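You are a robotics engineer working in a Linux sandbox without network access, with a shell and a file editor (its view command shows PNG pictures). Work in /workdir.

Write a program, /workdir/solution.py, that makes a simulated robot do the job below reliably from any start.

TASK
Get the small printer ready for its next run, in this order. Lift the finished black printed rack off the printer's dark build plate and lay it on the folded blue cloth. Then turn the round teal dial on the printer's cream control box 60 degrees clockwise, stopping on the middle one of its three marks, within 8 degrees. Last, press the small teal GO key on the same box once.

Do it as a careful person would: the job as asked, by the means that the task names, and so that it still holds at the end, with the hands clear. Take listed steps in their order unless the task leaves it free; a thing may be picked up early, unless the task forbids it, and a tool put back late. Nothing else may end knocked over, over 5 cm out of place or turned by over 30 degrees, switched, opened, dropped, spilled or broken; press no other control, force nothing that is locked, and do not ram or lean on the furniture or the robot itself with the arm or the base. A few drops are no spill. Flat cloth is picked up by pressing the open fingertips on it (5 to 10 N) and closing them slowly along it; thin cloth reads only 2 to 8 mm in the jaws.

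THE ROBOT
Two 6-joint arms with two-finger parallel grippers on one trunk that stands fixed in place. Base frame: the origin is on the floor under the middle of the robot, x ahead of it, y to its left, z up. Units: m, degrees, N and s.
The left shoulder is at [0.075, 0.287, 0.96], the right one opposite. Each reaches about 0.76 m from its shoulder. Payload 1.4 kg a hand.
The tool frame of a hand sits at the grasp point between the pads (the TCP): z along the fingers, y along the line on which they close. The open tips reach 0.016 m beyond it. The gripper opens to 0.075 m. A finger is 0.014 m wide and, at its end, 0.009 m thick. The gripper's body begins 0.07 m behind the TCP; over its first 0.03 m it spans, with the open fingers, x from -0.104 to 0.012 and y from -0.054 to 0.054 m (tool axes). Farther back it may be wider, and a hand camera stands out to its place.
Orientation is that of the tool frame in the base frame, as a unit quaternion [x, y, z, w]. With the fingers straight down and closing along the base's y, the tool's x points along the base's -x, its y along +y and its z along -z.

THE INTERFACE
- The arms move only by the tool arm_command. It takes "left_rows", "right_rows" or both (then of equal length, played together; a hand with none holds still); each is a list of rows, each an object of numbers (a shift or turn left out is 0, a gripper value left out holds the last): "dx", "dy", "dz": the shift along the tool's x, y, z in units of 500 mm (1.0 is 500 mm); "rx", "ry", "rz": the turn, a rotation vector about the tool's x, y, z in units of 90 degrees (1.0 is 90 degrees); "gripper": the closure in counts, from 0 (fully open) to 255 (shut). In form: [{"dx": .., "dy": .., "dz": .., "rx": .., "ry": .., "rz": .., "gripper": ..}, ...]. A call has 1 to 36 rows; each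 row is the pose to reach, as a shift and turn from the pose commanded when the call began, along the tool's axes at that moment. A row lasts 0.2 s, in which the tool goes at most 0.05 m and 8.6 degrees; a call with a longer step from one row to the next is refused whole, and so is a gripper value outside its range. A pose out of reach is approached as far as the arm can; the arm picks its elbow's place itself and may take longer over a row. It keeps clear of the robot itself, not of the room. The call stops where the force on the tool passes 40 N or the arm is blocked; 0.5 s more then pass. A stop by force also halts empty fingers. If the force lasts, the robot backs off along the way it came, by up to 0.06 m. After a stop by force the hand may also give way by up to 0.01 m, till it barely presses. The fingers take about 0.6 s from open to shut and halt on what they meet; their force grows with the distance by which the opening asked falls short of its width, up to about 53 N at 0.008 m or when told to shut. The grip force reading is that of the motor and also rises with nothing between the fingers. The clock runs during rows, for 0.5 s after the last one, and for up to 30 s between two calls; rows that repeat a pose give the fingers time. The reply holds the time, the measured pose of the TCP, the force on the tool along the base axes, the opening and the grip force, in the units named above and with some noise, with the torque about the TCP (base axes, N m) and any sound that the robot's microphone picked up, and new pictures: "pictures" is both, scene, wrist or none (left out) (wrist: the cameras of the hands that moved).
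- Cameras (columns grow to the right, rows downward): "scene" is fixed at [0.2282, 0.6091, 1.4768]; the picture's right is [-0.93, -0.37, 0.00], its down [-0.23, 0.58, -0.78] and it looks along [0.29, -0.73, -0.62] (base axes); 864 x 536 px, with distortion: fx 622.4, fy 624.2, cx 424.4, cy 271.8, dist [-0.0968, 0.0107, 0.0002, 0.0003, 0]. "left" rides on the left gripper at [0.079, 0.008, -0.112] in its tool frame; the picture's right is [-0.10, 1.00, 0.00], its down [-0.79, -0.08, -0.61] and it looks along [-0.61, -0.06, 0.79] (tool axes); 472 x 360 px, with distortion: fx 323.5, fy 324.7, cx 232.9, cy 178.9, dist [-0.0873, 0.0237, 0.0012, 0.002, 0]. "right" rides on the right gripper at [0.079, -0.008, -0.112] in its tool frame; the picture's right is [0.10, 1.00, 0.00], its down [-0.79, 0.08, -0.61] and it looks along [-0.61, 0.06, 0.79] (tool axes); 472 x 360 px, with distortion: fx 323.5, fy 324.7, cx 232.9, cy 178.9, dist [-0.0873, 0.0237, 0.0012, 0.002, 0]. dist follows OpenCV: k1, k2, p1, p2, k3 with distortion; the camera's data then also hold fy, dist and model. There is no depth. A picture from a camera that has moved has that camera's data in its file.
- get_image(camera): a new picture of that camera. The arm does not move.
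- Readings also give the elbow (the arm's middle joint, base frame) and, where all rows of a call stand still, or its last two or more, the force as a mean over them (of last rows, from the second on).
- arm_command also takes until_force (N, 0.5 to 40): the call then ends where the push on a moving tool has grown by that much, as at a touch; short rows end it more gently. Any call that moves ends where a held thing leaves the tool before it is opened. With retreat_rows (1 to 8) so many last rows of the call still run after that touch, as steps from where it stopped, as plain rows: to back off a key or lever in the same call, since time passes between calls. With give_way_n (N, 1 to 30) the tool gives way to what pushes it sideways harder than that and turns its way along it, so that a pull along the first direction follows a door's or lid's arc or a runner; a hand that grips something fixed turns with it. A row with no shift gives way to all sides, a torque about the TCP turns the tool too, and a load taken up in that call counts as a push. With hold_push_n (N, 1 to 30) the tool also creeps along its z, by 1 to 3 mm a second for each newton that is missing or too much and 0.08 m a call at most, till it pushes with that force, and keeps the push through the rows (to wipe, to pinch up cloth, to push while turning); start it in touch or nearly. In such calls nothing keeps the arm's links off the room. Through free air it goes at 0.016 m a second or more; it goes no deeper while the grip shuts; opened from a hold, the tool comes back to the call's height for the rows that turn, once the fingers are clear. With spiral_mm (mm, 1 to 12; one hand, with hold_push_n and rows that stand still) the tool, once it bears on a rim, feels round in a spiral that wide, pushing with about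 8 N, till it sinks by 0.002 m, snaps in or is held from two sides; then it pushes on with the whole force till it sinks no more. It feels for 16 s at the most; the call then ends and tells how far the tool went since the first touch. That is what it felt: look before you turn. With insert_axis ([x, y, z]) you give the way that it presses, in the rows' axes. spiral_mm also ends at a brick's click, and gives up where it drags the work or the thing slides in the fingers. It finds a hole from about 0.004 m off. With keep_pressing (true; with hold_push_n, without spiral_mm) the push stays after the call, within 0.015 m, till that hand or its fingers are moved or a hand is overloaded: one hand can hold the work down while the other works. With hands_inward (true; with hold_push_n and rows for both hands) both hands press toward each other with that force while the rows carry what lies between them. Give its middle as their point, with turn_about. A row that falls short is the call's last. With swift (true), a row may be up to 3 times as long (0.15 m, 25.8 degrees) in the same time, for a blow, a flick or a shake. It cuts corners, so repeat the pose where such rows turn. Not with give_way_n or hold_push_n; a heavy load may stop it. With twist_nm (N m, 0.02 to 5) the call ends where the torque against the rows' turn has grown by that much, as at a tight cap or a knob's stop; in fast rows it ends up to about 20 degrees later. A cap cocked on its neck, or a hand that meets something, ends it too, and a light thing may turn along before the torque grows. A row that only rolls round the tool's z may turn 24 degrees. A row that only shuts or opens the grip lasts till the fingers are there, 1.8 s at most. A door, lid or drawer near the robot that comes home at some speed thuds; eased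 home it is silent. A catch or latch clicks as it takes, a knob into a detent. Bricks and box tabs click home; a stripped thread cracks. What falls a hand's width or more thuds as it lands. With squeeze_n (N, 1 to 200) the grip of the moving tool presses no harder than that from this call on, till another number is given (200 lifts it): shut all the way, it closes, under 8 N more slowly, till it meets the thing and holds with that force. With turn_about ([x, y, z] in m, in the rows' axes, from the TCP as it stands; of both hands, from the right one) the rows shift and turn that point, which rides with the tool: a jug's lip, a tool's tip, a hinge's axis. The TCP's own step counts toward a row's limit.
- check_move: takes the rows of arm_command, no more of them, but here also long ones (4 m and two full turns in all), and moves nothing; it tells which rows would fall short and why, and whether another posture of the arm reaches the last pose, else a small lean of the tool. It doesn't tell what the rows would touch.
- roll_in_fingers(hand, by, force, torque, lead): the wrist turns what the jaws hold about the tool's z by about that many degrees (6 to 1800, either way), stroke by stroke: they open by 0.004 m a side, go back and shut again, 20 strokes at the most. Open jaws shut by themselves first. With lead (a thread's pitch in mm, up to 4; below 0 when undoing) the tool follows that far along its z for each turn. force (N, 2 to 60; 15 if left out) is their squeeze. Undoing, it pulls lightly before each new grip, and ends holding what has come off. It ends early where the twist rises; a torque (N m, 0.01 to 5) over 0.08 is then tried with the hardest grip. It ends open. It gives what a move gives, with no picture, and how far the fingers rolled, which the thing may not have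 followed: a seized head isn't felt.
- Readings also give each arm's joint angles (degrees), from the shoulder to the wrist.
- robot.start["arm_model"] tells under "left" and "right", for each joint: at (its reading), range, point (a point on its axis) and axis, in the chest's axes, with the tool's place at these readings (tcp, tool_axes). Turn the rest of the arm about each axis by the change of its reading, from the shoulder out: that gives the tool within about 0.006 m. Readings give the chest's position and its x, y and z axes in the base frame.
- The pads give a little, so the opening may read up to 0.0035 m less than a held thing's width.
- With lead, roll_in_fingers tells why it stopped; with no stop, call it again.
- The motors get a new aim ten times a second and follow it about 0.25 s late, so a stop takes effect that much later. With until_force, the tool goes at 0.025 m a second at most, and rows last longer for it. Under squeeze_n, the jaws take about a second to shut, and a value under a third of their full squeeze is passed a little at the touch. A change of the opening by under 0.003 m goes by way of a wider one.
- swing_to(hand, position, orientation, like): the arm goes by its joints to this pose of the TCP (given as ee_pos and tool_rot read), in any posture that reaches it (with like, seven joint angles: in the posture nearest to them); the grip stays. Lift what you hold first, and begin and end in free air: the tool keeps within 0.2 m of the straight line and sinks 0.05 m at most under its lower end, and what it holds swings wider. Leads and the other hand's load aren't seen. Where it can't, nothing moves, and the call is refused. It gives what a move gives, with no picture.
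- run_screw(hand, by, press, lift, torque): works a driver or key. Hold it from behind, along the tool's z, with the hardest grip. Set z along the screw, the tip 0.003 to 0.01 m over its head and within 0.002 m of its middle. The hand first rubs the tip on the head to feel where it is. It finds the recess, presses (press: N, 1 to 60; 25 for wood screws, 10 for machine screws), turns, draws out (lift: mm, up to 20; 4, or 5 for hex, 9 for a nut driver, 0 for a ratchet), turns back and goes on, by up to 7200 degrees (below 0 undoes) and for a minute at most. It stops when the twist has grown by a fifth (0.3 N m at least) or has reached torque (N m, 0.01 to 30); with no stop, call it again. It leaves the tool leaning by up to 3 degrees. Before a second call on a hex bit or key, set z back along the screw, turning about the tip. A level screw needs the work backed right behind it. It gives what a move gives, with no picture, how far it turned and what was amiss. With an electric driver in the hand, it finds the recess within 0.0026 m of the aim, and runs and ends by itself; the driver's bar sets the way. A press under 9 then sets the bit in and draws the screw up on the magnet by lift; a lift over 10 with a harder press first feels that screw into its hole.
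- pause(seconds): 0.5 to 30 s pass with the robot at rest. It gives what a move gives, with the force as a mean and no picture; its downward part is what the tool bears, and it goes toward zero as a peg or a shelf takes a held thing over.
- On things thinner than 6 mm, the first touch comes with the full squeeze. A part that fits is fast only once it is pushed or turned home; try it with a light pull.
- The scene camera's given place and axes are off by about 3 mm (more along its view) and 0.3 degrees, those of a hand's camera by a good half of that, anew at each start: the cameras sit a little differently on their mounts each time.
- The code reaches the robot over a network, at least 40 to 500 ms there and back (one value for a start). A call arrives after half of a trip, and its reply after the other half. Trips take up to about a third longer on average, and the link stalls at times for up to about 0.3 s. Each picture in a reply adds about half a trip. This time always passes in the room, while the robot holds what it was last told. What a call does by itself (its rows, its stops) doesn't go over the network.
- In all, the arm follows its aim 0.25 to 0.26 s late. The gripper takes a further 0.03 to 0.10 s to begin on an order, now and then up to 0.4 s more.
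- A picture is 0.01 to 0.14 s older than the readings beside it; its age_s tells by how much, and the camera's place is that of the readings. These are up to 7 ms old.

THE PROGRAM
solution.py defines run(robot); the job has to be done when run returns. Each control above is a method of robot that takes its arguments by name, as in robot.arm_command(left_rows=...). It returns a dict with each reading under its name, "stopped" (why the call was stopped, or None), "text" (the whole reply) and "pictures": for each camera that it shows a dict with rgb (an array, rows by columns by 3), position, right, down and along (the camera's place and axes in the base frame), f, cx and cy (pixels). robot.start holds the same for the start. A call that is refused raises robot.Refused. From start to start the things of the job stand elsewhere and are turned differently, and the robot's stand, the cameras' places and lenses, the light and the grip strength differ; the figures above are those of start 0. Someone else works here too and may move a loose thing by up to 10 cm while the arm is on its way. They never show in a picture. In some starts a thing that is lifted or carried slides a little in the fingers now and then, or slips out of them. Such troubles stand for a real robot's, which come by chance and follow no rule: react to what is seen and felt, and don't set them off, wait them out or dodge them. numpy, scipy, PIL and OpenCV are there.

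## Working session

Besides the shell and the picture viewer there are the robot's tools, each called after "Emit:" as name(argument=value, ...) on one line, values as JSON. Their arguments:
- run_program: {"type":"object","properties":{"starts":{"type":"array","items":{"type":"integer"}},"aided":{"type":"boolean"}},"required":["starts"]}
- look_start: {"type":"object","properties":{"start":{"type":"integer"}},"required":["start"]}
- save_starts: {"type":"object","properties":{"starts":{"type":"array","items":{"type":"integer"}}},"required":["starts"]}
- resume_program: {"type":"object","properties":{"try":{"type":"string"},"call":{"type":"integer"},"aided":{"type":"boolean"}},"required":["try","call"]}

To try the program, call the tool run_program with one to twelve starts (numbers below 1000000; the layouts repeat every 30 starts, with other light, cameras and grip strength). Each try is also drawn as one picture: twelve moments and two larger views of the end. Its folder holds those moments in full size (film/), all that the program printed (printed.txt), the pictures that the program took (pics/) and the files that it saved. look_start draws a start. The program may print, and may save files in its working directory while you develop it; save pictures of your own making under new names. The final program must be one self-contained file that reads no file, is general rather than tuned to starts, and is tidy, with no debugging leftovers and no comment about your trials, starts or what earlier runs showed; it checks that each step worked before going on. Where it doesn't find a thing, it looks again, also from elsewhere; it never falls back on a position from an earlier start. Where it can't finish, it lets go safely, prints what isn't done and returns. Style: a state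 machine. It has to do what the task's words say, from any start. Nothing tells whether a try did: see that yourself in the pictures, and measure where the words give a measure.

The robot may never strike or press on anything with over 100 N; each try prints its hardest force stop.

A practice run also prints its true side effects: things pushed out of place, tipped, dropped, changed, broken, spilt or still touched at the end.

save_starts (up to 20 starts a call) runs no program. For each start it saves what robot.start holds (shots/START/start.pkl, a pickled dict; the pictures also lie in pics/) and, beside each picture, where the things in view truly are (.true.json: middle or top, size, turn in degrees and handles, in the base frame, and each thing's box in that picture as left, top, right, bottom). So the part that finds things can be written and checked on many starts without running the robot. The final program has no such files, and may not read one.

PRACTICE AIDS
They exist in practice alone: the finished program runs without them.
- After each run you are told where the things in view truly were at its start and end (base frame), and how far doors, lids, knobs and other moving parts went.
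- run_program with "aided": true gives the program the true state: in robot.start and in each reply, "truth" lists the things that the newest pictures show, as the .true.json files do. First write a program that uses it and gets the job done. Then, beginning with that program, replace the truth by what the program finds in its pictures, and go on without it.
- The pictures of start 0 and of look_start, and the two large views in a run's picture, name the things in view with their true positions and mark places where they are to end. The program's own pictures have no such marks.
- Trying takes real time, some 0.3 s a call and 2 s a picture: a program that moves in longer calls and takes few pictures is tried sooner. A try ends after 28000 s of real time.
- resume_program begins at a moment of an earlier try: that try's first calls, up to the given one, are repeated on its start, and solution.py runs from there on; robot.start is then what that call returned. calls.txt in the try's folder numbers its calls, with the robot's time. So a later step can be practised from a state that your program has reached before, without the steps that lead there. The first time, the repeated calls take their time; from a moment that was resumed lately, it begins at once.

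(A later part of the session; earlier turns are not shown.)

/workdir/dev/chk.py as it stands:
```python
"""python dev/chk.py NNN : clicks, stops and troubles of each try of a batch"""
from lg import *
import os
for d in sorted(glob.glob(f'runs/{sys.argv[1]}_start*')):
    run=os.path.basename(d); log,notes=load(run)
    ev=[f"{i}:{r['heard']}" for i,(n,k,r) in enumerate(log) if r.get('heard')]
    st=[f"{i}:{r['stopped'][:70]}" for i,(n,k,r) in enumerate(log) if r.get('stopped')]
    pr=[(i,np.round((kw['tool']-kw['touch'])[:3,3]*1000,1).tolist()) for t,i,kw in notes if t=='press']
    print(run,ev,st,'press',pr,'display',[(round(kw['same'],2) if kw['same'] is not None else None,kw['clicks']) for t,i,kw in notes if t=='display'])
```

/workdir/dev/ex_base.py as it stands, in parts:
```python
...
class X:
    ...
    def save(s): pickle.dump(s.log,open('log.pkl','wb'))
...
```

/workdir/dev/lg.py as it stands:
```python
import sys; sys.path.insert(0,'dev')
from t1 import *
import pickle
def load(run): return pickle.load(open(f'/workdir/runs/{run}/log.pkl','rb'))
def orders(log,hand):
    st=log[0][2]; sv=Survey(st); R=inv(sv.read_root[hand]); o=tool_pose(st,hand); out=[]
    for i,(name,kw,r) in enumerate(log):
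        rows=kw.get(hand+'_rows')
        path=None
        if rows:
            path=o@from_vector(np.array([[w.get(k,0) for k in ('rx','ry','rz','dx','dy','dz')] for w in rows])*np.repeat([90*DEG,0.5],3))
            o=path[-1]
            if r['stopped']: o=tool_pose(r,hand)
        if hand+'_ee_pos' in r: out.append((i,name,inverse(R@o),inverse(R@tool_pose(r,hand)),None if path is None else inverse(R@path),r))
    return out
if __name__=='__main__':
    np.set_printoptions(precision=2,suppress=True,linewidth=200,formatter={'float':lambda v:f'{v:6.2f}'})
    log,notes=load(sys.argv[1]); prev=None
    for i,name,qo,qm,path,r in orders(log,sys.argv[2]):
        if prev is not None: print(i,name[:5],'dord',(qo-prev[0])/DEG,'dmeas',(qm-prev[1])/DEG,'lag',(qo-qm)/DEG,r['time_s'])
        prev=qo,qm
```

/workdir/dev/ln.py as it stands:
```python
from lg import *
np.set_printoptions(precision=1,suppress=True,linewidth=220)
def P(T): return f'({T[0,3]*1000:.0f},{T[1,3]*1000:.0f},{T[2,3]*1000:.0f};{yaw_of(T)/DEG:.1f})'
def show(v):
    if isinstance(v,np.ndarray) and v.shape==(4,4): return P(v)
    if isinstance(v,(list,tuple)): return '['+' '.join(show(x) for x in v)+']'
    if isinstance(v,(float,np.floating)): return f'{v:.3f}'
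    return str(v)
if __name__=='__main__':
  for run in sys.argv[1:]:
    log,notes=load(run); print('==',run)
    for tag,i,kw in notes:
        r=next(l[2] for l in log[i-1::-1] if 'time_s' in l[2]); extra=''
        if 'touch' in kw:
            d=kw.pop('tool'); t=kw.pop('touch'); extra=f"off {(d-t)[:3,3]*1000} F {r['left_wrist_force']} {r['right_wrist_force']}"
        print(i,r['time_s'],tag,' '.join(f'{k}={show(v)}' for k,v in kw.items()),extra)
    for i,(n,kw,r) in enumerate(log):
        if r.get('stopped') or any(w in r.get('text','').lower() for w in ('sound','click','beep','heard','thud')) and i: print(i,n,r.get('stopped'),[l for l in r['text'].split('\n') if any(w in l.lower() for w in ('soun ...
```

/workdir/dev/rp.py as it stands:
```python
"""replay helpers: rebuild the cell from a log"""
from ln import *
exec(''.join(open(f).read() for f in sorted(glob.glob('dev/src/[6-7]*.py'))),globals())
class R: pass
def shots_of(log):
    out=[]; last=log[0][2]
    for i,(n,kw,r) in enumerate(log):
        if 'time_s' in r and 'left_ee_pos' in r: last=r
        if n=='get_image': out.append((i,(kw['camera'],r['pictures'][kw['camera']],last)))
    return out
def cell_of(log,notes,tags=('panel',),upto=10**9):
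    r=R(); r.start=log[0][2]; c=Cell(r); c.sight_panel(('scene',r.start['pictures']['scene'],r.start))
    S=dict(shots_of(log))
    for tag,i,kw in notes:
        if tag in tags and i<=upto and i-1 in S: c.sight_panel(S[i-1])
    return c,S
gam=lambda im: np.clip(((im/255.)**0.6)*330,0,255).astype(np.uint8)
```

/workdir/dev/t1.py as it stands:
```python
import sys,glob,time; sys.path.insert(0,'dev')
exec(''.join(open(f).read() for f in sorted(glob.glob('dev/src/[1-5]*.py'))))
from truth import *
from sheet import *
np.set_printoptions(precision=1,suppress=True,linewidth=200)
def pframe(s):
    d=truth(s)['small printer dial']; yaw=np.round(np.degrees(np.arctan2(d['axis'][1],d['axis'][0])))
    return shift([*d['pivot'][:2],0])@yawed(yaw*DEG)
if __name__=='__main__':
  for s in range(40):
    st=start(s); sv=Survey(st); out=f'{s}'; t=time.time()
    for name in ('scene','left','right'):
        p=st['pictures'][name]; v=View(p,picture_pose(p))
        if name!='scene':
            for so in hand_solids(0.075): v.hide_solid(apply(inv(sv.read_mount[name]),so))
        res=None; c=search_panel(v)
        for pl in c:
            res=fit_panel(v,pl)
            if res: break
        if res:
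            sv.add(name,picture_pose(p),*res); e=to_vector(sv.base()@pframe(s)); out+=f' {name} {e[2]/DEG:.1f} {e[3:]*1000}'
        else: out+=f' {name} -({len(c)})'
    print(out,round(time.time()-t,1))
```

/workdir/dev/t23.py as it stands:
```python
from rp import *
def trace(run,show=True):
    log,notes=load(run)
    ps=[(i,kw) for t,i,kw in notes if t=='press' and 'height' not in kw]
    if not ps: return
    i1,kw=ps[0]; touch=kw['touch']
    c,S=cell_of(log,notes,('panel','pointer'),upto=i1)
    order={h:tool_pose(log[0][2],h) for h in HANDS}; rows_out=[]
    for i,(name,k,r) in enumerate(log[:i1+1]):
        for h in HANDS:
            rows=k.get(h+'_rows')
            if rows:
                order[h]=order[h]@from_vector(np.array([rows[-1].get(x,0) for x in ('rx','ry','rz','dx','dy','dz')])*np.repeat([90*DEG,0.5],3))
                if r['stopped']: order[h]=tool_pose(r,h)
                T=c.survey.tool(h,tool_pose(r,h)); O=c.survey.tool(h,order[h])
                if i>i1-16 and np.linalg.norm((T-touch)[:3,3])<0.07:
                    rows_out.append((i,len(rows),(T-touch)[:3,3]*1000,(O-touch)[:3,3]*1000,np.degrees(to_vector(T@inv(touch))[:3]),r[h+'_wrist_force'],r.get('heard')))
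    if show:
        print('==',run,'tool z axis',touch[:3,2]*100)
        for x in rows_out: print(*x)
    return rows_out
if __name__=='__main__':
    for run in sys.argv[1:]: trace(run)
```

```bash
cd /workdir && python dev/chk.py 049; python dev/t23.py 049_start494; for r in 047_start120 047_start123 047_start124 047_start133; do python dev/t23.py $r; done
```

```text
049_start494 ['83:click', '104:click', '105:click'] [] press [(105, [2.1, -0.3, -0.9])] display [(np.float32(0.32), 2)]
== 049_start494 tool z axis [ 34.2   0.  -94. ]
96 16 [-16.    1.1  51.9] [-16.7   2.1  46.9] [ 0.2 -0.7 -0.5] [-0.2, -1.6, 0.5] None
97 2 [-16.4   2.5  50.1] [-17.4   3.   41.9] [-0.2 -0.4  0.3] [0.9, 0.4, 0.8] None
98 2 [-17.2   2.3  45. ] [-17.7   2.5  38.7] [0.  0.5 0.2] [-4.8, -2.4, 0.4] None
99 5 [-0.2 -0.2 15.6] [-0.8  0.6  9.7] [-0.   0.6  0.3] [-12.2, -8.1, -0.7] None
100 2 [ 1.6 -0.4 15.2] [-0.8  0.6  3.7] [-0.1  0.1  0.4] [-0.1, -0.3, 1.1] None
101 2 [0.1 0.3 5.2] [-0.8  0.6 -2.3] [-0.   0.6  0.3] [4.7, 2.6, 0.4] None
102 2 [ 1.6 -0.2  2.8] [-0.9  0.6 -8.3] [-0.   0.2  0.4] [-3.1, -2.8, 2.3] None
103 2 [ 2.1 -0.   0.3] [ -0.9   0.6 -14.3] [-0.   0.1  0.4] [0.5, 0.4, 3.1] None
104 2 [ 2.3 -0.1 -1. ] [ -0.9   0.6 -20.3] [-0.3  0.   0.2] [0.1, -0.4, 4.7] click
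105 3 [ 0.4  0.8 44.3] [-0.5  0.6 39.7] [-0.   0.8  0.5] [6.2, 2.9, 0.3] click
== 047_start120 tool z axis [ 34.1  -8.7 -93.6]
94 8 [-17.4   3.3  38.7] [-17.1   0.3  47. ] [0.  0.9 0.4] [7.6, 4.4, 0.3] None
95 2 [-18.    0.3  43.2] [-16.7  -2.7  55.2] [0.1 0.4 0. ] [-0.9, 0.1, -2.5] None
96 2 [-15.4  -0.3  50.5] [-15.8  -2.7  59. ] [-0.1 -0.4 -0. ] [-1.5, -0.1, -0.7] None
97 2 [-17.   -0.3  48.8] [-17.5  -2.1  55.5] [ 0.1 -0.4 -0.2] [6.1, 3.3, -0.6] None
98 5 [-1.4 -2.7 30.7] [-0.4 -2.1 26.5] [-0.  -0.9 -0.3] [-12.3, -7.6, -0.4] None
99 2 [ 1.3 -0.4 19.3] [ 0.9  0.9 13.7] [-0.1 -0.5 -0.2] [-12.5, -8.1, 0.3] None
100 2 [-0.2  0.  16.4] [-0.3  1.5 12.4] [0.1 0.3 0.1] [-6.7, -3.6, 0.0] None
101 2 [-0.1  0.  13.5] [-0.4  1.5  6.4] [0.1 0.3 0.1] [-4.6, -3.4, 0.9] None
102 2 [ 1.4 -0.1  8.6] [-0.5  1.5  0.4] [0.1 0.  0.1] [-1.0, -1.2, 1.3] None
103 2 [ 1.6 -1.   4.3] [-0.5  1.5 -5.6] [-0.1 -0.3  0.1] [0.8, 0.7, 2.1] None
104 2 [ 1.8 -0.3  1.5] [ -0.6   1.5 -11.5] [-0.  -0.4  0.1] [0.2, -1.1, 3.5] click
105 3 [-4.1  0.9 33.7] [ 0.1  1.6 48.4] [0.4 1.9 0.1] [-5.0, -2.9, -2.7] None
== 047_start123 tool z axis [ 34.2   0.  -94. ]
91 16 [-18.8  -0.5  41.4] [-17.    0.1  47. ] [ 0.6  0.6 -0.4] [7.4, 5.7, -1.2] None
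92 2 [-18.5   0.5  42.9] [-15.2   0.7  52.7] [-0.   0.5 -0.1] [1.8, 1.7, -1.6] None
93 2 [-17.8  -0.   46.3] [-13.7   0.3  56.8] [ 0.   0.1 -0.1] [3.6, 2.6, -1.9] None
94 5 [-0.5  0.7 30.4] [ 3.4  0.3 27.8] [-0.3 -0.8  0.3] [-4.9, -3.9, 0.4] None
95 2 [ 0.7 -0.3 18. ] [ 4.  -0.4 15.4] [-0.2 -0.3  0.2] [-7.3, -5.2, -0.5] None
96 2 [ 2.4 -0.1 13.5] [ 3.8 -0.4  9.4] [-0.2 -0.4  0.2] [-1.9, -2.6, 0.6] None
97 2 [ 5.  -0.5 10.1] [ 3.7 -0.5  3.5] [-0.3 -0.8  0.2] [1.4, 0.7, 2.5] None
98 2 [ 6.3 -0.5  5.7] [ 3.7 -0.5 -2.5] [-0.3 -1.   0.2] [1.2, -0.6, 2.3] None
99 2 [ 6.9 -1.2  2.4] [ 3.6 -0.6 -8.5] [-0.4 -1.3  0.1] [1.9, 1.2, 3.7] click
100 3 [ 0.   0.4 40.9] [ 4.6 -0.  51.3] [-0.1  0.7  0.3] [-4.0, -2.7, -2.5] None
== 047_start124 tool z axis [ 34.2   0.  -94. ]
95 4 [-17.4   2.2  45.1] [-16.1   3.9  46.7] [0.4 0.4 0.2] [5.3, 1.6, 0.2] None
96 2 [-17.5   4.   42.9] [-14.7   5.6  48.3] [ 0.1  0.3 -0.1] [3.6, 0.5, -0.4] None
97 2 [-17.3   4.3  43.2] [-13.3   5.6  52.1] [-0.   0.4 -0.1] [-0.4, -0.5, -1.8] None
98 2 [-15.1   4.   46.7] [-12.1   5.2  55.7] [-0.1 -0.  -0.1] [0.7, 0.5, -1.6] None
99 5 [ 1.5  1.7 30.2] [ 4.2  1.5 26.5] [-0.4 -0.8 -0.1] [-11.0, -5.6, 0.6] None
100 2 [ 2.8  0.  19.7] [ 3.   0.1 13.9] [-0.3 -0.4 -0. ] [-2.2, -0.9, 1.0] None
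101 2 [ 2.1 -0.1 18.1] [ 0.4  0.3 11.7] [-0.3 -0.4 -0.1] [4.8, 1.5, 1.4] None
102 2 [-2.   1.5 12.9] [-1.5  0.7 11.1] [0.1 0.6 0. ] [-9.1, -4.4, -0.6] None
103 2 [-0.  -0.6 16.8] [ 0.8 -0.5 15.8] [0.  0.1 0.1] [-8.9, -2.2, 0.6] None
104 2 [ 2.6 -1.2 17.3] [ 0.7 -0.6  9.8] [-0.3 -0.5  0.1] [-1.8, 0.4, 0.3] None
105 2 [ 1.7 -1.  12. ] [ 0.7 -0.6  3.8] [-0.2 -0.4  0.1] [0.4, 0.1, 2.4] None
106 2 [1.5 0.1 5.6] [ 0.6 -0.6 -2.2] [-0.1 -0.2  0.3] [-7.6, -2.7, 0.7] None
107 2 [ 2.2 -1.4  1.5] [ 0.5 -0.7 -8.2] [-0.2 -0.4  0.1] [2.1, 0.9, 1.6] None
108 2 [ 2.9 -1.9 -0.5] [  0.4  -0.7 -14.2] [-0.2 -0.6  0.1] [5.4, 2.1, 2.2] click
109 3 [-1.5  0.4 36.9] [ 1.2 -0.4 45.7] [0.5 1.  0.1] [0.3, 0.7, -2.1] None
== 047_start133 tool z axis [ 34.2   0.  -94. ]
153 17 [-15.5  17.1  62.6] [-17.7  15.1  67.1] [  6.5 -19.3   1.3] [6.5, 1.8, -0.8] None
156 2 [-16.9  16.1  61.5] [-17.7  15.1  67.1] [  6.5 -19.3   1.2] [0.2, 0.1, -1.7] None
157 5 [-15.9   0.9  50.4] [-16.8   2.1  47. ] [-0.1 -0.7 -0.1] [-4.5, -3.2, 0.3] None
158 2 [-15.9   1.4  48.7] [-17.6   3.3  43.6] [-0.1 -0.3  0. ] [-2.2, -1.3, 1.4] None
159 5 [-2.1  0.1 16.6] [-0.7  1.5 14.6] [0.3 0.8 0.3] [-3.2, -2.5, -0.1] None
160 2 [ 2.4 -0.2 17.1] [ 1.5  1.6 15.9] [-0.  -0.2  0. ] [-0.7, -0.4, 1.4] None
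161 2 [ 1.4 -0.1 16.1] [-0.7  2.  16.8] [ 0.1 -0.  -0.1] [3.1, 0.6, 0.1] None
162 2 [ 1.3 -0.1 13.4] [-0.8  1.9 10.8] [-0.1 -0.3  0. ] [1.4, 0.5, 0.8] None
163 2 [ 1.9 -0.3 11.2] [-0.9  1.9  4.8] [-0.2 -0.7  0.1] [-0.2, -0.2, 1.6] None
164 2 [ 3.2 -0.7  5.6] [-0.9  1.8 -1.1] [-0.2 -0.7  0.1] [-0.2, 0.0, 2.5] None
165 2 [ 2.3 -0.3  0.2] [-1.   1.8 -7.1] [-0.2 -0.7  0.1] [1.4, -0.2, 2.5] None
166 2 [ 2.6 -0.8 -1.5] [ -1.    1.8 -13.1] [-0.2 -0.7 -0. ] [-1.7, -0.5, 4.6] click
167 3 [-2.3  1.5 37.9] [-0.4  2.2 46.7] [0.3 0.7 0. ] [-0.2, -0.9, -3.1] None
```

```bash
cd /workdir && (cat dev/xk7.py; echo "STYLES=['brisk','soft','more brisk','more soft','shoulder']; REPS=8") > dev/xk_.py; python dev/mkres.py 049_start494 94 dev/xk_.py; cat dev/rp.py dev/lg.py; python - <<'E'
import sys; sys.path.insert(0,'dev')
from lg import *
log,notes=load('049_start494')
for i in range(88,114):
    n,k,r=log[i]; print(i,n,{a:(len(b) if isinstance(b,list) else b) for a,b in k.items()},r.get('time_s'),r.get('right_opening'),r.get('heard'))
print(log[104][2]['text']); print(log[105][2]['text'])
E
```

```text
"""replay helpers: rebuild the cell from a log"""
from ln import *
exec(''.join(open(f).read() for f in sorted(glob.glob('dev/src/[6-7]*.py'))),globals())
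class R: pass
def shots_of(log):
    out=[]; last=log[0][2]
    for i,(n,kw,r) in enumerate(log):
        if 'time_s' in r and 'left_ee_pos' in r: last=r
        if n=='get_image': out.append((i,(kw['camera'],r['pictures'][kw['camera']],last)))
    return out
def cell_of(log,notes,tags=('panel',),upto=10**9):
    r=R(); r.start=log[0][2]; c=Cell(r); c.sight_panel(('scene',r.start['pictures']['scene'],r.start))
    S=dict(shots_of(log))
    for tag,i,kw in notes:
        if tag in tags and i<=upto and i-1 in S: c.sight_panel(S[i-1])
    return c,S
gam=lambda im: np.clip(((im/255.)**0.6)*330,0,255).astype(np.uint8)
import sys; sys.path.insert(0,'dev')
from t1 import *
import pickle
def load(run): return pickle.load(open(f'/workdir/runs/{run}/log.pkl','rb'))
def orders(log,hand):
    st=log[0][2]; sv=Survey(st); R=inv(sv.read_root[hand]); o=tool_pose(st,hand); out=[]
    for i,(name,kw,r) in enumerate(log):
        rows=kw.get(hand+'_rows')
        path=None
        if rows:
            path=o@from_vector(np.array([[w.get(k,0) for k in ('rx','ry','rz','dx','dy','dz')] for w in rows])*np.repeat([90*DEG,0.5],3))
            o=path[-1]
            if r['stopped']: o=tool_pose(r,hand)
        if hand+'_ee_pos' in r: out.append((i,name,inverse(R@o),inverse(R@tool_pose(r,hand)),None if path is None else inverse(R@path),r))
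    return out
if __name__=='__main__':
    np.set_printoptions(precision=2,suppress=True,linewidth=200,formatter={'float':lambda v:f'{v:6.2f}'})
    log,notes=load(sys.argv[1]); prev=None
    for i,name,qo,qm,path,r in orders(log,sys.argv[2]):
        if prev is not None: print(i,name[:5],'dord',(qo-prev[0])/DEG,'dmeas',(qm-prev[1])/DEG,'lag',(qo-qm)/DEG,r['time_s'])
        prev=qo,qm
88 arm_command {'right_rows': 9} 169.2 0.0748 None
89 pause {'seconds': 0.5} 170.4 0.0748 None
90 get_image {'camera': 'right'} None None None
91 arm_command {'right_rows': 4} 172.5 0.0748 None
92 pause {'seconds': 0.5} 173.7 0.0748 None
93 get_image {'camera': 'right'} None None None
94 arm_command {'right_rows': 2} 175.7 0.0001 None
95 arm_command {'right_rows': 16} 179.6 0.0001 None
96 arm_command {'right_rows': 16} 183.6 0.0001 None
97 arm_command {'right_rows': 2} 184.7 0.0001 None
98 arm_command {'right_rows': 2} 185.8 0.0001 None
99 arm_command {'right_rows': 5} 187.7 0.0001 None
100 arm_command {'right_rows': 2} 188.8 0.0001 None
101 arm_command {'right_rows': 2} 189.9 0.0001 None
102 arm_command {'right_rows': 2} 191.1 0.0001 None
103 arm_command {'right_rows': 2} 192.2 0.0001 None
104 arm_command {'right_rows': 2} 193.3 0.0001 click
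105 arm_command {'right_rows': 3} 194.9 0.0001 click
106 arm_command {'right_rows': 2} 196.4 0.0751 None
107 arm_command {'right_rows': 7} 198.8 0.0751 None
108 pause {'seconds': 0.5} 200.0 0.0751 None
109 get_image {'camera': 'right'} None None None
110 arm_command {'right_rows': 17} 204.7 0.0751 None
111 arm_command {'right_rows': 17} 208.8 0.0751 None
112 pause {'seconds': 0.5} 210.1 0.0751 None
113 get_image {'camera': 'right'} None None None
time_s: 193.3
left_ee_pos: [0.2177, 0.4587, 1.0144]
left_tool_rot: [-0.381, 0.914, 0.055, 0.128]
left_wrist_force: [0.2, -0.3, 0.6]
left_ft_torque: [-0.02, 0.04, 0.02]
left_opening: 0.0749
left_grasp_force: 0.0
left_joint angles: [-45.1, -15.1, 0.0, 109.1, 70.0, 90.2, 0.1]
left_elbow: [0.0273, 0.2643, 1.2165]
right_ee_pos: [0.595, -0.0303, 0.8075]
right_tool_rot: [0.881, -0.443, 0.052, -0.156]
right_wrist_force: [0.1, -0.4, 4.7]
right_ft_torque: [0.07, 0.05, 0.02]
right_opening: 0.0001
right_grasp_force: 41.5
right_joint angles: [29.5, 68.7, 0.0, 39.4, 53.7, 85.0, -96.3]
right_elbow: [0.2923, -0.1684, 1.0548]
right joints allow a turn about the tool's z of: [20.0, -20.0]
chest position: [0.0001, -0.0, 0.9599]
chest axes: [[1.0, 0.0, 0.0002], [0.0, 1.0, 0.0], [-0.0002, 0.0, 1.0]]
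heard: click
time_s: 194.9
left_ee_pos: [0.2177, 0.4587, 1.0144]
left_tool_rot: [-0.381, 0.914, 0.055, 0.128]
left_wrist_force: [1.3, -0.4, 0.2]
left_ft_torque: [0.0, 0.03, 0.0]
left_opening: 0.0749
left_grasp_force: 0.1
left_joint angles: [-45.1, -15.1, 0.0, 109.1, 70.0, 90.2, 0.1]
left_elbow: [0.0273, 0.2643, 1.2165]
right_ee_pos: [0.5927, -0.0313, 0.8528]
right_tool_rot: [0.883, -0.442, 0.047, -0.15]
right_wrist_force: [6.2, 2.9, 0.3]
right_ft_torque: [-0.01, 0.08, 0.01]
right_opening: 0.0001
right_grasp_force: 41.3
right_joint angles: [29.5, 70.0, 0.0, 26.2, 66.4, 84.9, -96.5]
right_elbow: [0.2915, -0.1683, 1.05]
right joints allow a turn about the tool's z of: [0.0, -20.0]
chest position: [0.0002, -0.0, 0.9599]
chest axes: [[1.0, 0.0, 0.0], [0.0, 1.0, 0.0], [0.0, 0.0, 1.0]]
heard: click
```

Emit:
resume_program(try="049_start494", call=94)

```text
start 494: the program ran to its end; ended at 556 s after 298 calls; force stops 1, the hardest at 40 N; side effects: mini key is still touched; picture: runs/050_start494/film.png
truly, at the start (base frame, m): printed tool rack middle [0.755, -0.063, 0.86], turned 45.0 degrees; folded cleaning cloth middle [0.393, 0.194, 0.77], turned 10.0 degrees; small printer dial middle [0.57, 0.017, 0.803], turned to 0.0 degrees (shut 0.0, open 120.0); go key middle [0.597, -0.023, 0.794], slid to -0.0 (shut 0.0, open 0.002); usb stick middle [0.403, 0.424, 0.764], turned -25.0 degrees
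truly, at the end (base frame, m): printed tool rack middle [0.389, 0.198, 0.79], turned 61.0 degrees; folded cleaning cloth middle [0.393, 0.194, 0.77], turned 10.0 degrees; small printer dial middle [0.57, 0.017, 0.803], turned to 60.1 degrees (shut 0.0, open 120.0); go key middle [0.598, -0.023, 0.793], slid to 0.0009 (shut 0.0, open 0.002); small printer type key middle [0.62, -0.004, 0.805], slid to -0.0 (shut 0.0, open 0.002); small printer bed middle [0.787, -0.071, 0.837], slid to 0.0 (shut 0.0, open 0.17); slate build plate middle [0.791, -0.073, 0.849], turned -45.0 degrees; small printer power switch middle [0.735, 0.187, 0.85], turned to 12.0 degrees (shut -12.0, open 12.0); small printer head middle [0.788, 0.073, 0.984], slid to 0.0 (shut -0.015, open 0.21); small printer beam middle [0.832, 0.057, 0.986], slid to 0.0 (shut -0.08, open 0.08); printed enclosure middle [0.385, 0.555, 0.771], turned -45.0 degrees; usb stick middle [0.403, 0.424, 0.764], turned -25.0 degrees; brass nozzle middle [0.454, 0.475, 0.769], turned -45.0 degrees; nozzle dish middle [0.463, 0.484, 0.767], turned 45.0 degrees; brass nozzle middle [0.471, 0.492, 0.769], turned -45.0 degrees; small printer feed tube middle [0.691, 0.157, 1.117]
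truly, parts that move: small printer dial turns from 0 (shut) to 120 (open) degrees: 0 at the start, 0 to 60.2 on the way, 60.1 at the end; go key slides from 0 (shut) to 2 (open) mm: -0 at the start, -0 to 2 on the way, 0.9 at the end; dryer lid turns from 0 (shut) to 95 (open) degrees: -0 at the start, -0 to -0 on the way, -0 at the end; small printer spool turntable turns from 0 (shut) to 360 (open) degrees: -0 at the start, -0 to -0 on the way, -0 at the end; small printer type key slides from 0 (shut) to 2 (open) mm: -0 at the start, -0 to -0 on the way, -0 at the end; small printer head slides from -15 (shut) to 210 (open) mm: 0 at the start, 0 to 0 on the way, 0 at the end; small printer power switch turns from -12 (shut) to 12 (open) degrees: 12 at the start, 12 to 12 on the way, 12 at the end; small printer bed slides from 0 (shut) to 170 (open) mm: 0 at the start, 0 to 0 on the way, 0 at the end
right q [ 29.6  67.7  27.9  51.5   5.3 -98.8] axis [ 34.2   0.  -94. ]
Traceback (most recent call last):
  File "solution.py", line 1755, in run
    _run(_REC)
    ~~~~^^^^^^
  File "solution.py", line 1705, in run
    experiment(job)
    ~~~~~~~~~~^^^^^
  File "solution.py", line 1726, in experiment
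    if 'brisk' in style: arm.send(above(arm.order,np.array([0.03,0.05,0.06])))
                         ~~~~~~~~^^^^^^^^^^^^^^^^^^^^^^^^^^^^^^^^^^^^^^^^^^^^^
  File "solution.py", line 930, in send
    raise Trouble(f"the {self.hand} arm was stopped: {reply['stopped']}")
<run_path>.Trouble: the right arm was stopped: stopped in row 2 (right hand): the force on the tool passed its limit at 40 N (the readings are from after the stop); the commanded pose is now the measured one
Traceback (most recent call last):
  File "solution.py", line 1755, in run
    _run(_REC)
    ~~~~^^^^^^
  File "solution.py", line 1705, in run
    experiment(job)
    ~~~~~~~~~~^^^^^
  File "solution.py", line 1726, in experiment
    if 'brisk' in style: arm.send(above(arm.order,np.array([0.03,0.05,0.06])))
                         ~~~~~~~~^^^^^^^^^^^^^^^^^^^^^^^^^^^^^^^^^^^^^^^^^^^^^
  File "solution.py", line 930, in send
    raise Trouble(f"the {self.hand} arm was stopped: {reply['stopped']}")
<run_path>.Trouble: the right arm was stopped: stopped in row 2 (right hand): the force on the tool passed its limit at 40 N (the readings are from after the stop); the commanded pose is now the measured one
```

```bash
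cd /workdir && python - <<'E'
import sys; sys.path.insert(0,'dev')
from lg import *
log,notes=load('050_start494')
np.set_printoptions(precision=1,suppress=True,linewidth=200)
for i,(n,k,r) in enumerate(log):
    if r.get('heard') or r.get('stopped'): print(i,n,len(k.get('right_rows',[])),r['time_s'],r['right_ee_pos'],r['right_wrist_force'],r['heard'] if 'heard' in r else None,r['stopped'])
for n,k,r in log[-6:]:
    print(k, r['right_ee_pos'], r['right_joint angles'], r['right_wrist_force'])
print(log[-1][2]['text'])
E
```

```text
19 arm_command 2 202.7 [0.5922, -0.0301, 0.808] [1.2, 0.4, 3.1] click None
31 arm_command 2 217.7 [0.5959, -0.0291, 0.8089] [5.5, 2.8, 2.2] click None
49 arm_command 2 240.4 [0.5958, -0.0289, 0.8089] [2.9, 0.9, 2.6] click None
63 arm_command 2 257.9 [0.5951, -0.0311, 0.8085] [0.0, 0.6, 2.1] click None
77 arm_command 2 276.1 [0.5946, -0.0314, 0.8084] [5.3, 2.8, 1.5] click None
93 arm_command 2 296.5 [0.5955, -0.031, 0.8082] [0.6, 0.6, 0.8] click None
103 arm_command 2 309.4 [0.5939, -0.0348, 0.8069] [1.9, 0.6, 2.6] click None
120 arm_command 2 330.9 [0.5984, -0.028, 0.8097] [8.2, 5.5, 2.1] click None
140 arm_command 2 355.4 [0.5932, -0.0294, 0.8079] [1.9, 1.6, 5.4] click None
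153 arm_command 2 372.2 [0.5963, -0.0329, 0.8074] [1.1, 1.2, 4.4] click None
167 arm_command 2 389.6 [0.5939, -0.0329, 0.8078] [1.3, 1.0, 1.7] click None
168 arm_command 3 390.9 [0.5903, -0.036, 0.8501] [-0.2, 0.1, -1.8] click None
177 arm_command 2 402.1 [0.5939, -0.031, 0.8073] [-0.9, 0.1, 3.7] click None
194 arm_command 2 423.4 [0.5969, -0.0291, 0.8089] [-4.6, -2.7, 2.7] click None
206 arm_command 2 438.5 [0.5967, -0.0299, 0.8087] [4.2, 2.3, 4.3] click, click None
217 arm_command 2 453.4 [0.5938, -0.0313, 0.8081] [-8.0, -4.9, 0.6] click None
237 arm_command 2 478.1 [0.5939, -0.0308, 0.8074] [-3.1, -1.6, 2.8] click None
248 arm_command 2 491.9 [0.5941, -0.0325, 0.8078] [-0.9, -1.0, 2.6] click None
263 arm_command 2 511.1 [0.5932, -0.0326, 0.8069] [3.0, 1.4, 2.5] click None
265 arm_command 3 513.5 [0.5895, -0.0348, 0.8452] [6.1, 3.3, -0.9] click None
274 arm_command 2 525.0 [0.5946, -0.0315, 0.8077] [5.4, 2.9, 3.6] click None
287 arm_command 2 541.8 [0.5962, -0.0331, 0.8075] [4.9, 2.0, 4.3] click None
297 arm_command 2 555.0 [0.5963, -0.0314, 0.808] [3.7, 2.0, 2.5] click None
298 arm_command 3 556.0 [0.5972, -0.0306, 0.8103] [-8.8, -5.4, 0.2] click stopped in row 2 (right hand): the force on the tool passed its limit at 40 N (the readings are from after the stop); the commanded pose is now the measured one
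{'right_rows': [{'rx': 4.5943014677234977e-07, 'ry': 4.9747694662255185e-06, 'rz': -1.6459992304854735e-06, 'dx': 0.00015262925289349916, 'dy': -0.0013934888895632547, 'dz': 0.006574753884082352}, {'rx': 1.5313313338857401e-06, 'ry': 1.6484483746878502e-05, 'rz': -5.454157447342678e-06, 'dx': 0.0005077974376358485, 'dy': -0.0046404716813088775, 'dz': 0.021916819796906628}, {'rx': 3.0621076465847093e-06, 'ry': 3.269425065967477e-05, 'rz': -1.0817310239251501e-05, 'dx': 0.0010125998057225472, 'dy': -0.009266165083374744, 'dz': 0.04383683234872193}, {'rx': 4.133113892871191e-06, 'ry': 4.3882971983825015e-05, 'rz': -1.4519181024297602e-05, 'dx': 0.001363864511410351, 'dy': -0.01249273792415262, 'dz': 0.059183293246243496}, {'rx': 4.591955126063416e-06, 'ry': 4.863933667785017e-05, 'rz': -1.6092861976024786e-05, 'dx': 0.0015137843572679, 'dy': -0.013871901980807122, 'dz': 0.06576112919330135}]} [0.5948, -0.0316, 0.8264] [29.5, 68.0, 0.0, 36.3, 57.4, 85.0, -96.0] [-5.6, -4.1, -0.2]
{'right_rows': [{'rx': 0.0, 'ry': 0.0, 'rz': 0.0, 'dx': 0.0002766986948329331, 'dy': 0.0018796878376803328, 'dz': 0.005691239888210076}, {'rx': 0.0, 'ry': 0.0, 'rz': 0.0, 'dx': 0.0005533973896658662, 'dy': 0.0037593756753606655, 'dz': 0.011382479776420151}]} [0.5953, -0.0314, 0.822] [29.5, 67.9, 0.0, 37.6, 56.0, 85.0, -96.0] [0.5, 0.7, 1.4]
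{'right_rows': [{'rx': 0.0, 'ry': 0.0, 'rz': 0.0, 'dx': 0.0002766986948329331, 'dy': 0.0018796878376803328, 'dz': 0.005691239888210298}, {'rx': 0.0, 'ry': 0.0, 'rz': 0.0, 'dx': 0.0005533973896658662, 'dy': 0.0037593756753606655, 'dz': 0.011382479776420373}]} [0.5966, -0.0312, 0.8192] [29.4, 68.1, 0.0, 38.0, 55.2, 85.0, -96.0] [1.3, 1.6, 0.9]
{'right_rows': [{'rx': 0.0, 'ry': 0.0, 'rz': 0.0, 'dx': 0.0002766986948329331, 'dy': 0.0018796878376803328, 'dz': 0.005691239888210298}, {'rx': 0.0, 'ry': 0.0, 'rz': 0.0, 'dx': 0.0005533973896658662, 'dy': 0.0037593756753606655, 'dz': 0.011382479776420373}]} [0.5952, -0.0313, 0.8109] [29.5, 68.6, 0.0, 38.8, 54.4, 85.0, -96.0] [-3.3, -2.5, 1.3]
{'right_rows': [{'rx': 0.0, 'ry': 0.0, 'rz': 0.0, 'dx': 0.0002766986948329331, 'dy': 0.0018796878376805548, 'dz': 0.005691239888210298}, {'rx': 0.0, 'ry': 0.0, 'rz': 0.0, 'dx': 0.0005533973896658662, 'dy': 0.0037593756753608876, 'dz': 0.011382479776420373}]} [0.5963, -0.0314, 0.808] [29.4, 68.5, 0.0, 39.8, 53.1, 85.0, -96.0] [3.7, 2.0, 2.5]
{'right_rows': [{'rx': 0.0, 'ry': 0.0, 'rz': 0.0, 'dx': -0.002766986948329331, 'dy': -0.018796878376803106, 'dz': -0.056912398882101645}, {'rx': 0.0, 'ry': 0.0, 'rz': 0.0, 'dx': -0.004611644913882218, 'dy': -0.0313281306280051, 'dz': -0.09485399813683615}, {'rx': 0.0, 'ry': 0.0, 'rz': 0.0, 'dx': -0.005533973896658662, 'dy': -0.03759375675360621, 'dz': -0.11382479776420329}]} [0.5972, -0.0306, 0.8103] [29.4, 68.5, 0.0, 39.2, 53.5, 85.0, -96.1] [-8.8, -5.4, 0.2]
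time_s: 556.0
left_ee_pos: [0.2182, 0.4588, 1.0147]
left_tool_rot: [-0.381, 0.914, 0.055, 0.129]
left_wrist_force: [-0.3, 0.9, 0.3]
left_ft_torque: [0.0, 0.03, 0.0]
left_opening: 0.0749
left_grasp_force: 0.1
left_joint angles: [-45.1, -15.1, 0.0, 109.1, 69.9, 90.1, 0.1]
left_elbow: [0.0264, 0.2659, 1.2175]
right_ee_pos: [0.5972, -0.0306, 0.8103]
right_tool_rot: [0.88, -0.445, 0.054, -0.159]
right_wrist_force: [-8.8, -5.4, 0.2]
right_ft_torque: [0.06, -0.03, 0.05]
right_opening: 0.0
right_grasp_force: 0.0
right_joint angles: [29.4, 68.5, 0.0, 39.2, 53.5, 85.0, -96.1]
right_elbow: [0.2908, -0.1685, 1.057]
right joints allow a turn about the tool's z of: [10.0, -20.0]
chest position: [0.0002, -0.0, 0.9599]
chest axes: [[1.0, 0.0, 0.0], [0.0, 1.0, 0.0], [0.0, 0.0, 1.0]]
heard: click
stops so far: 1, the hardest at 40 N
stopped in row 2 (right hand): the force on the tool passed its limit at 40 N (the readings are from after the stop); the commanded pose is now the measured one
```

```bash
cd /workdir && cat > dev/o10.py <<'E'
from rp import *
import cv2
ims=[]
for run in sys.argv[1:]:
    log,notes=load(run)
    S=[s for i,s in shots_of(log) if s[0]!='scene']
    row=[cv2.resize(s[1]['rgb'],None,fx=1.0,fy=1.0) for s in S[-3:]]
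    ims.append(np.hstack(row))
from PIL import Image
Image.fromarray(np.vstack(ims)).save('dev/z.png')
E
python dev/o10.py 049_start494 047_start120 040_start118
```

```text
(no output)
```

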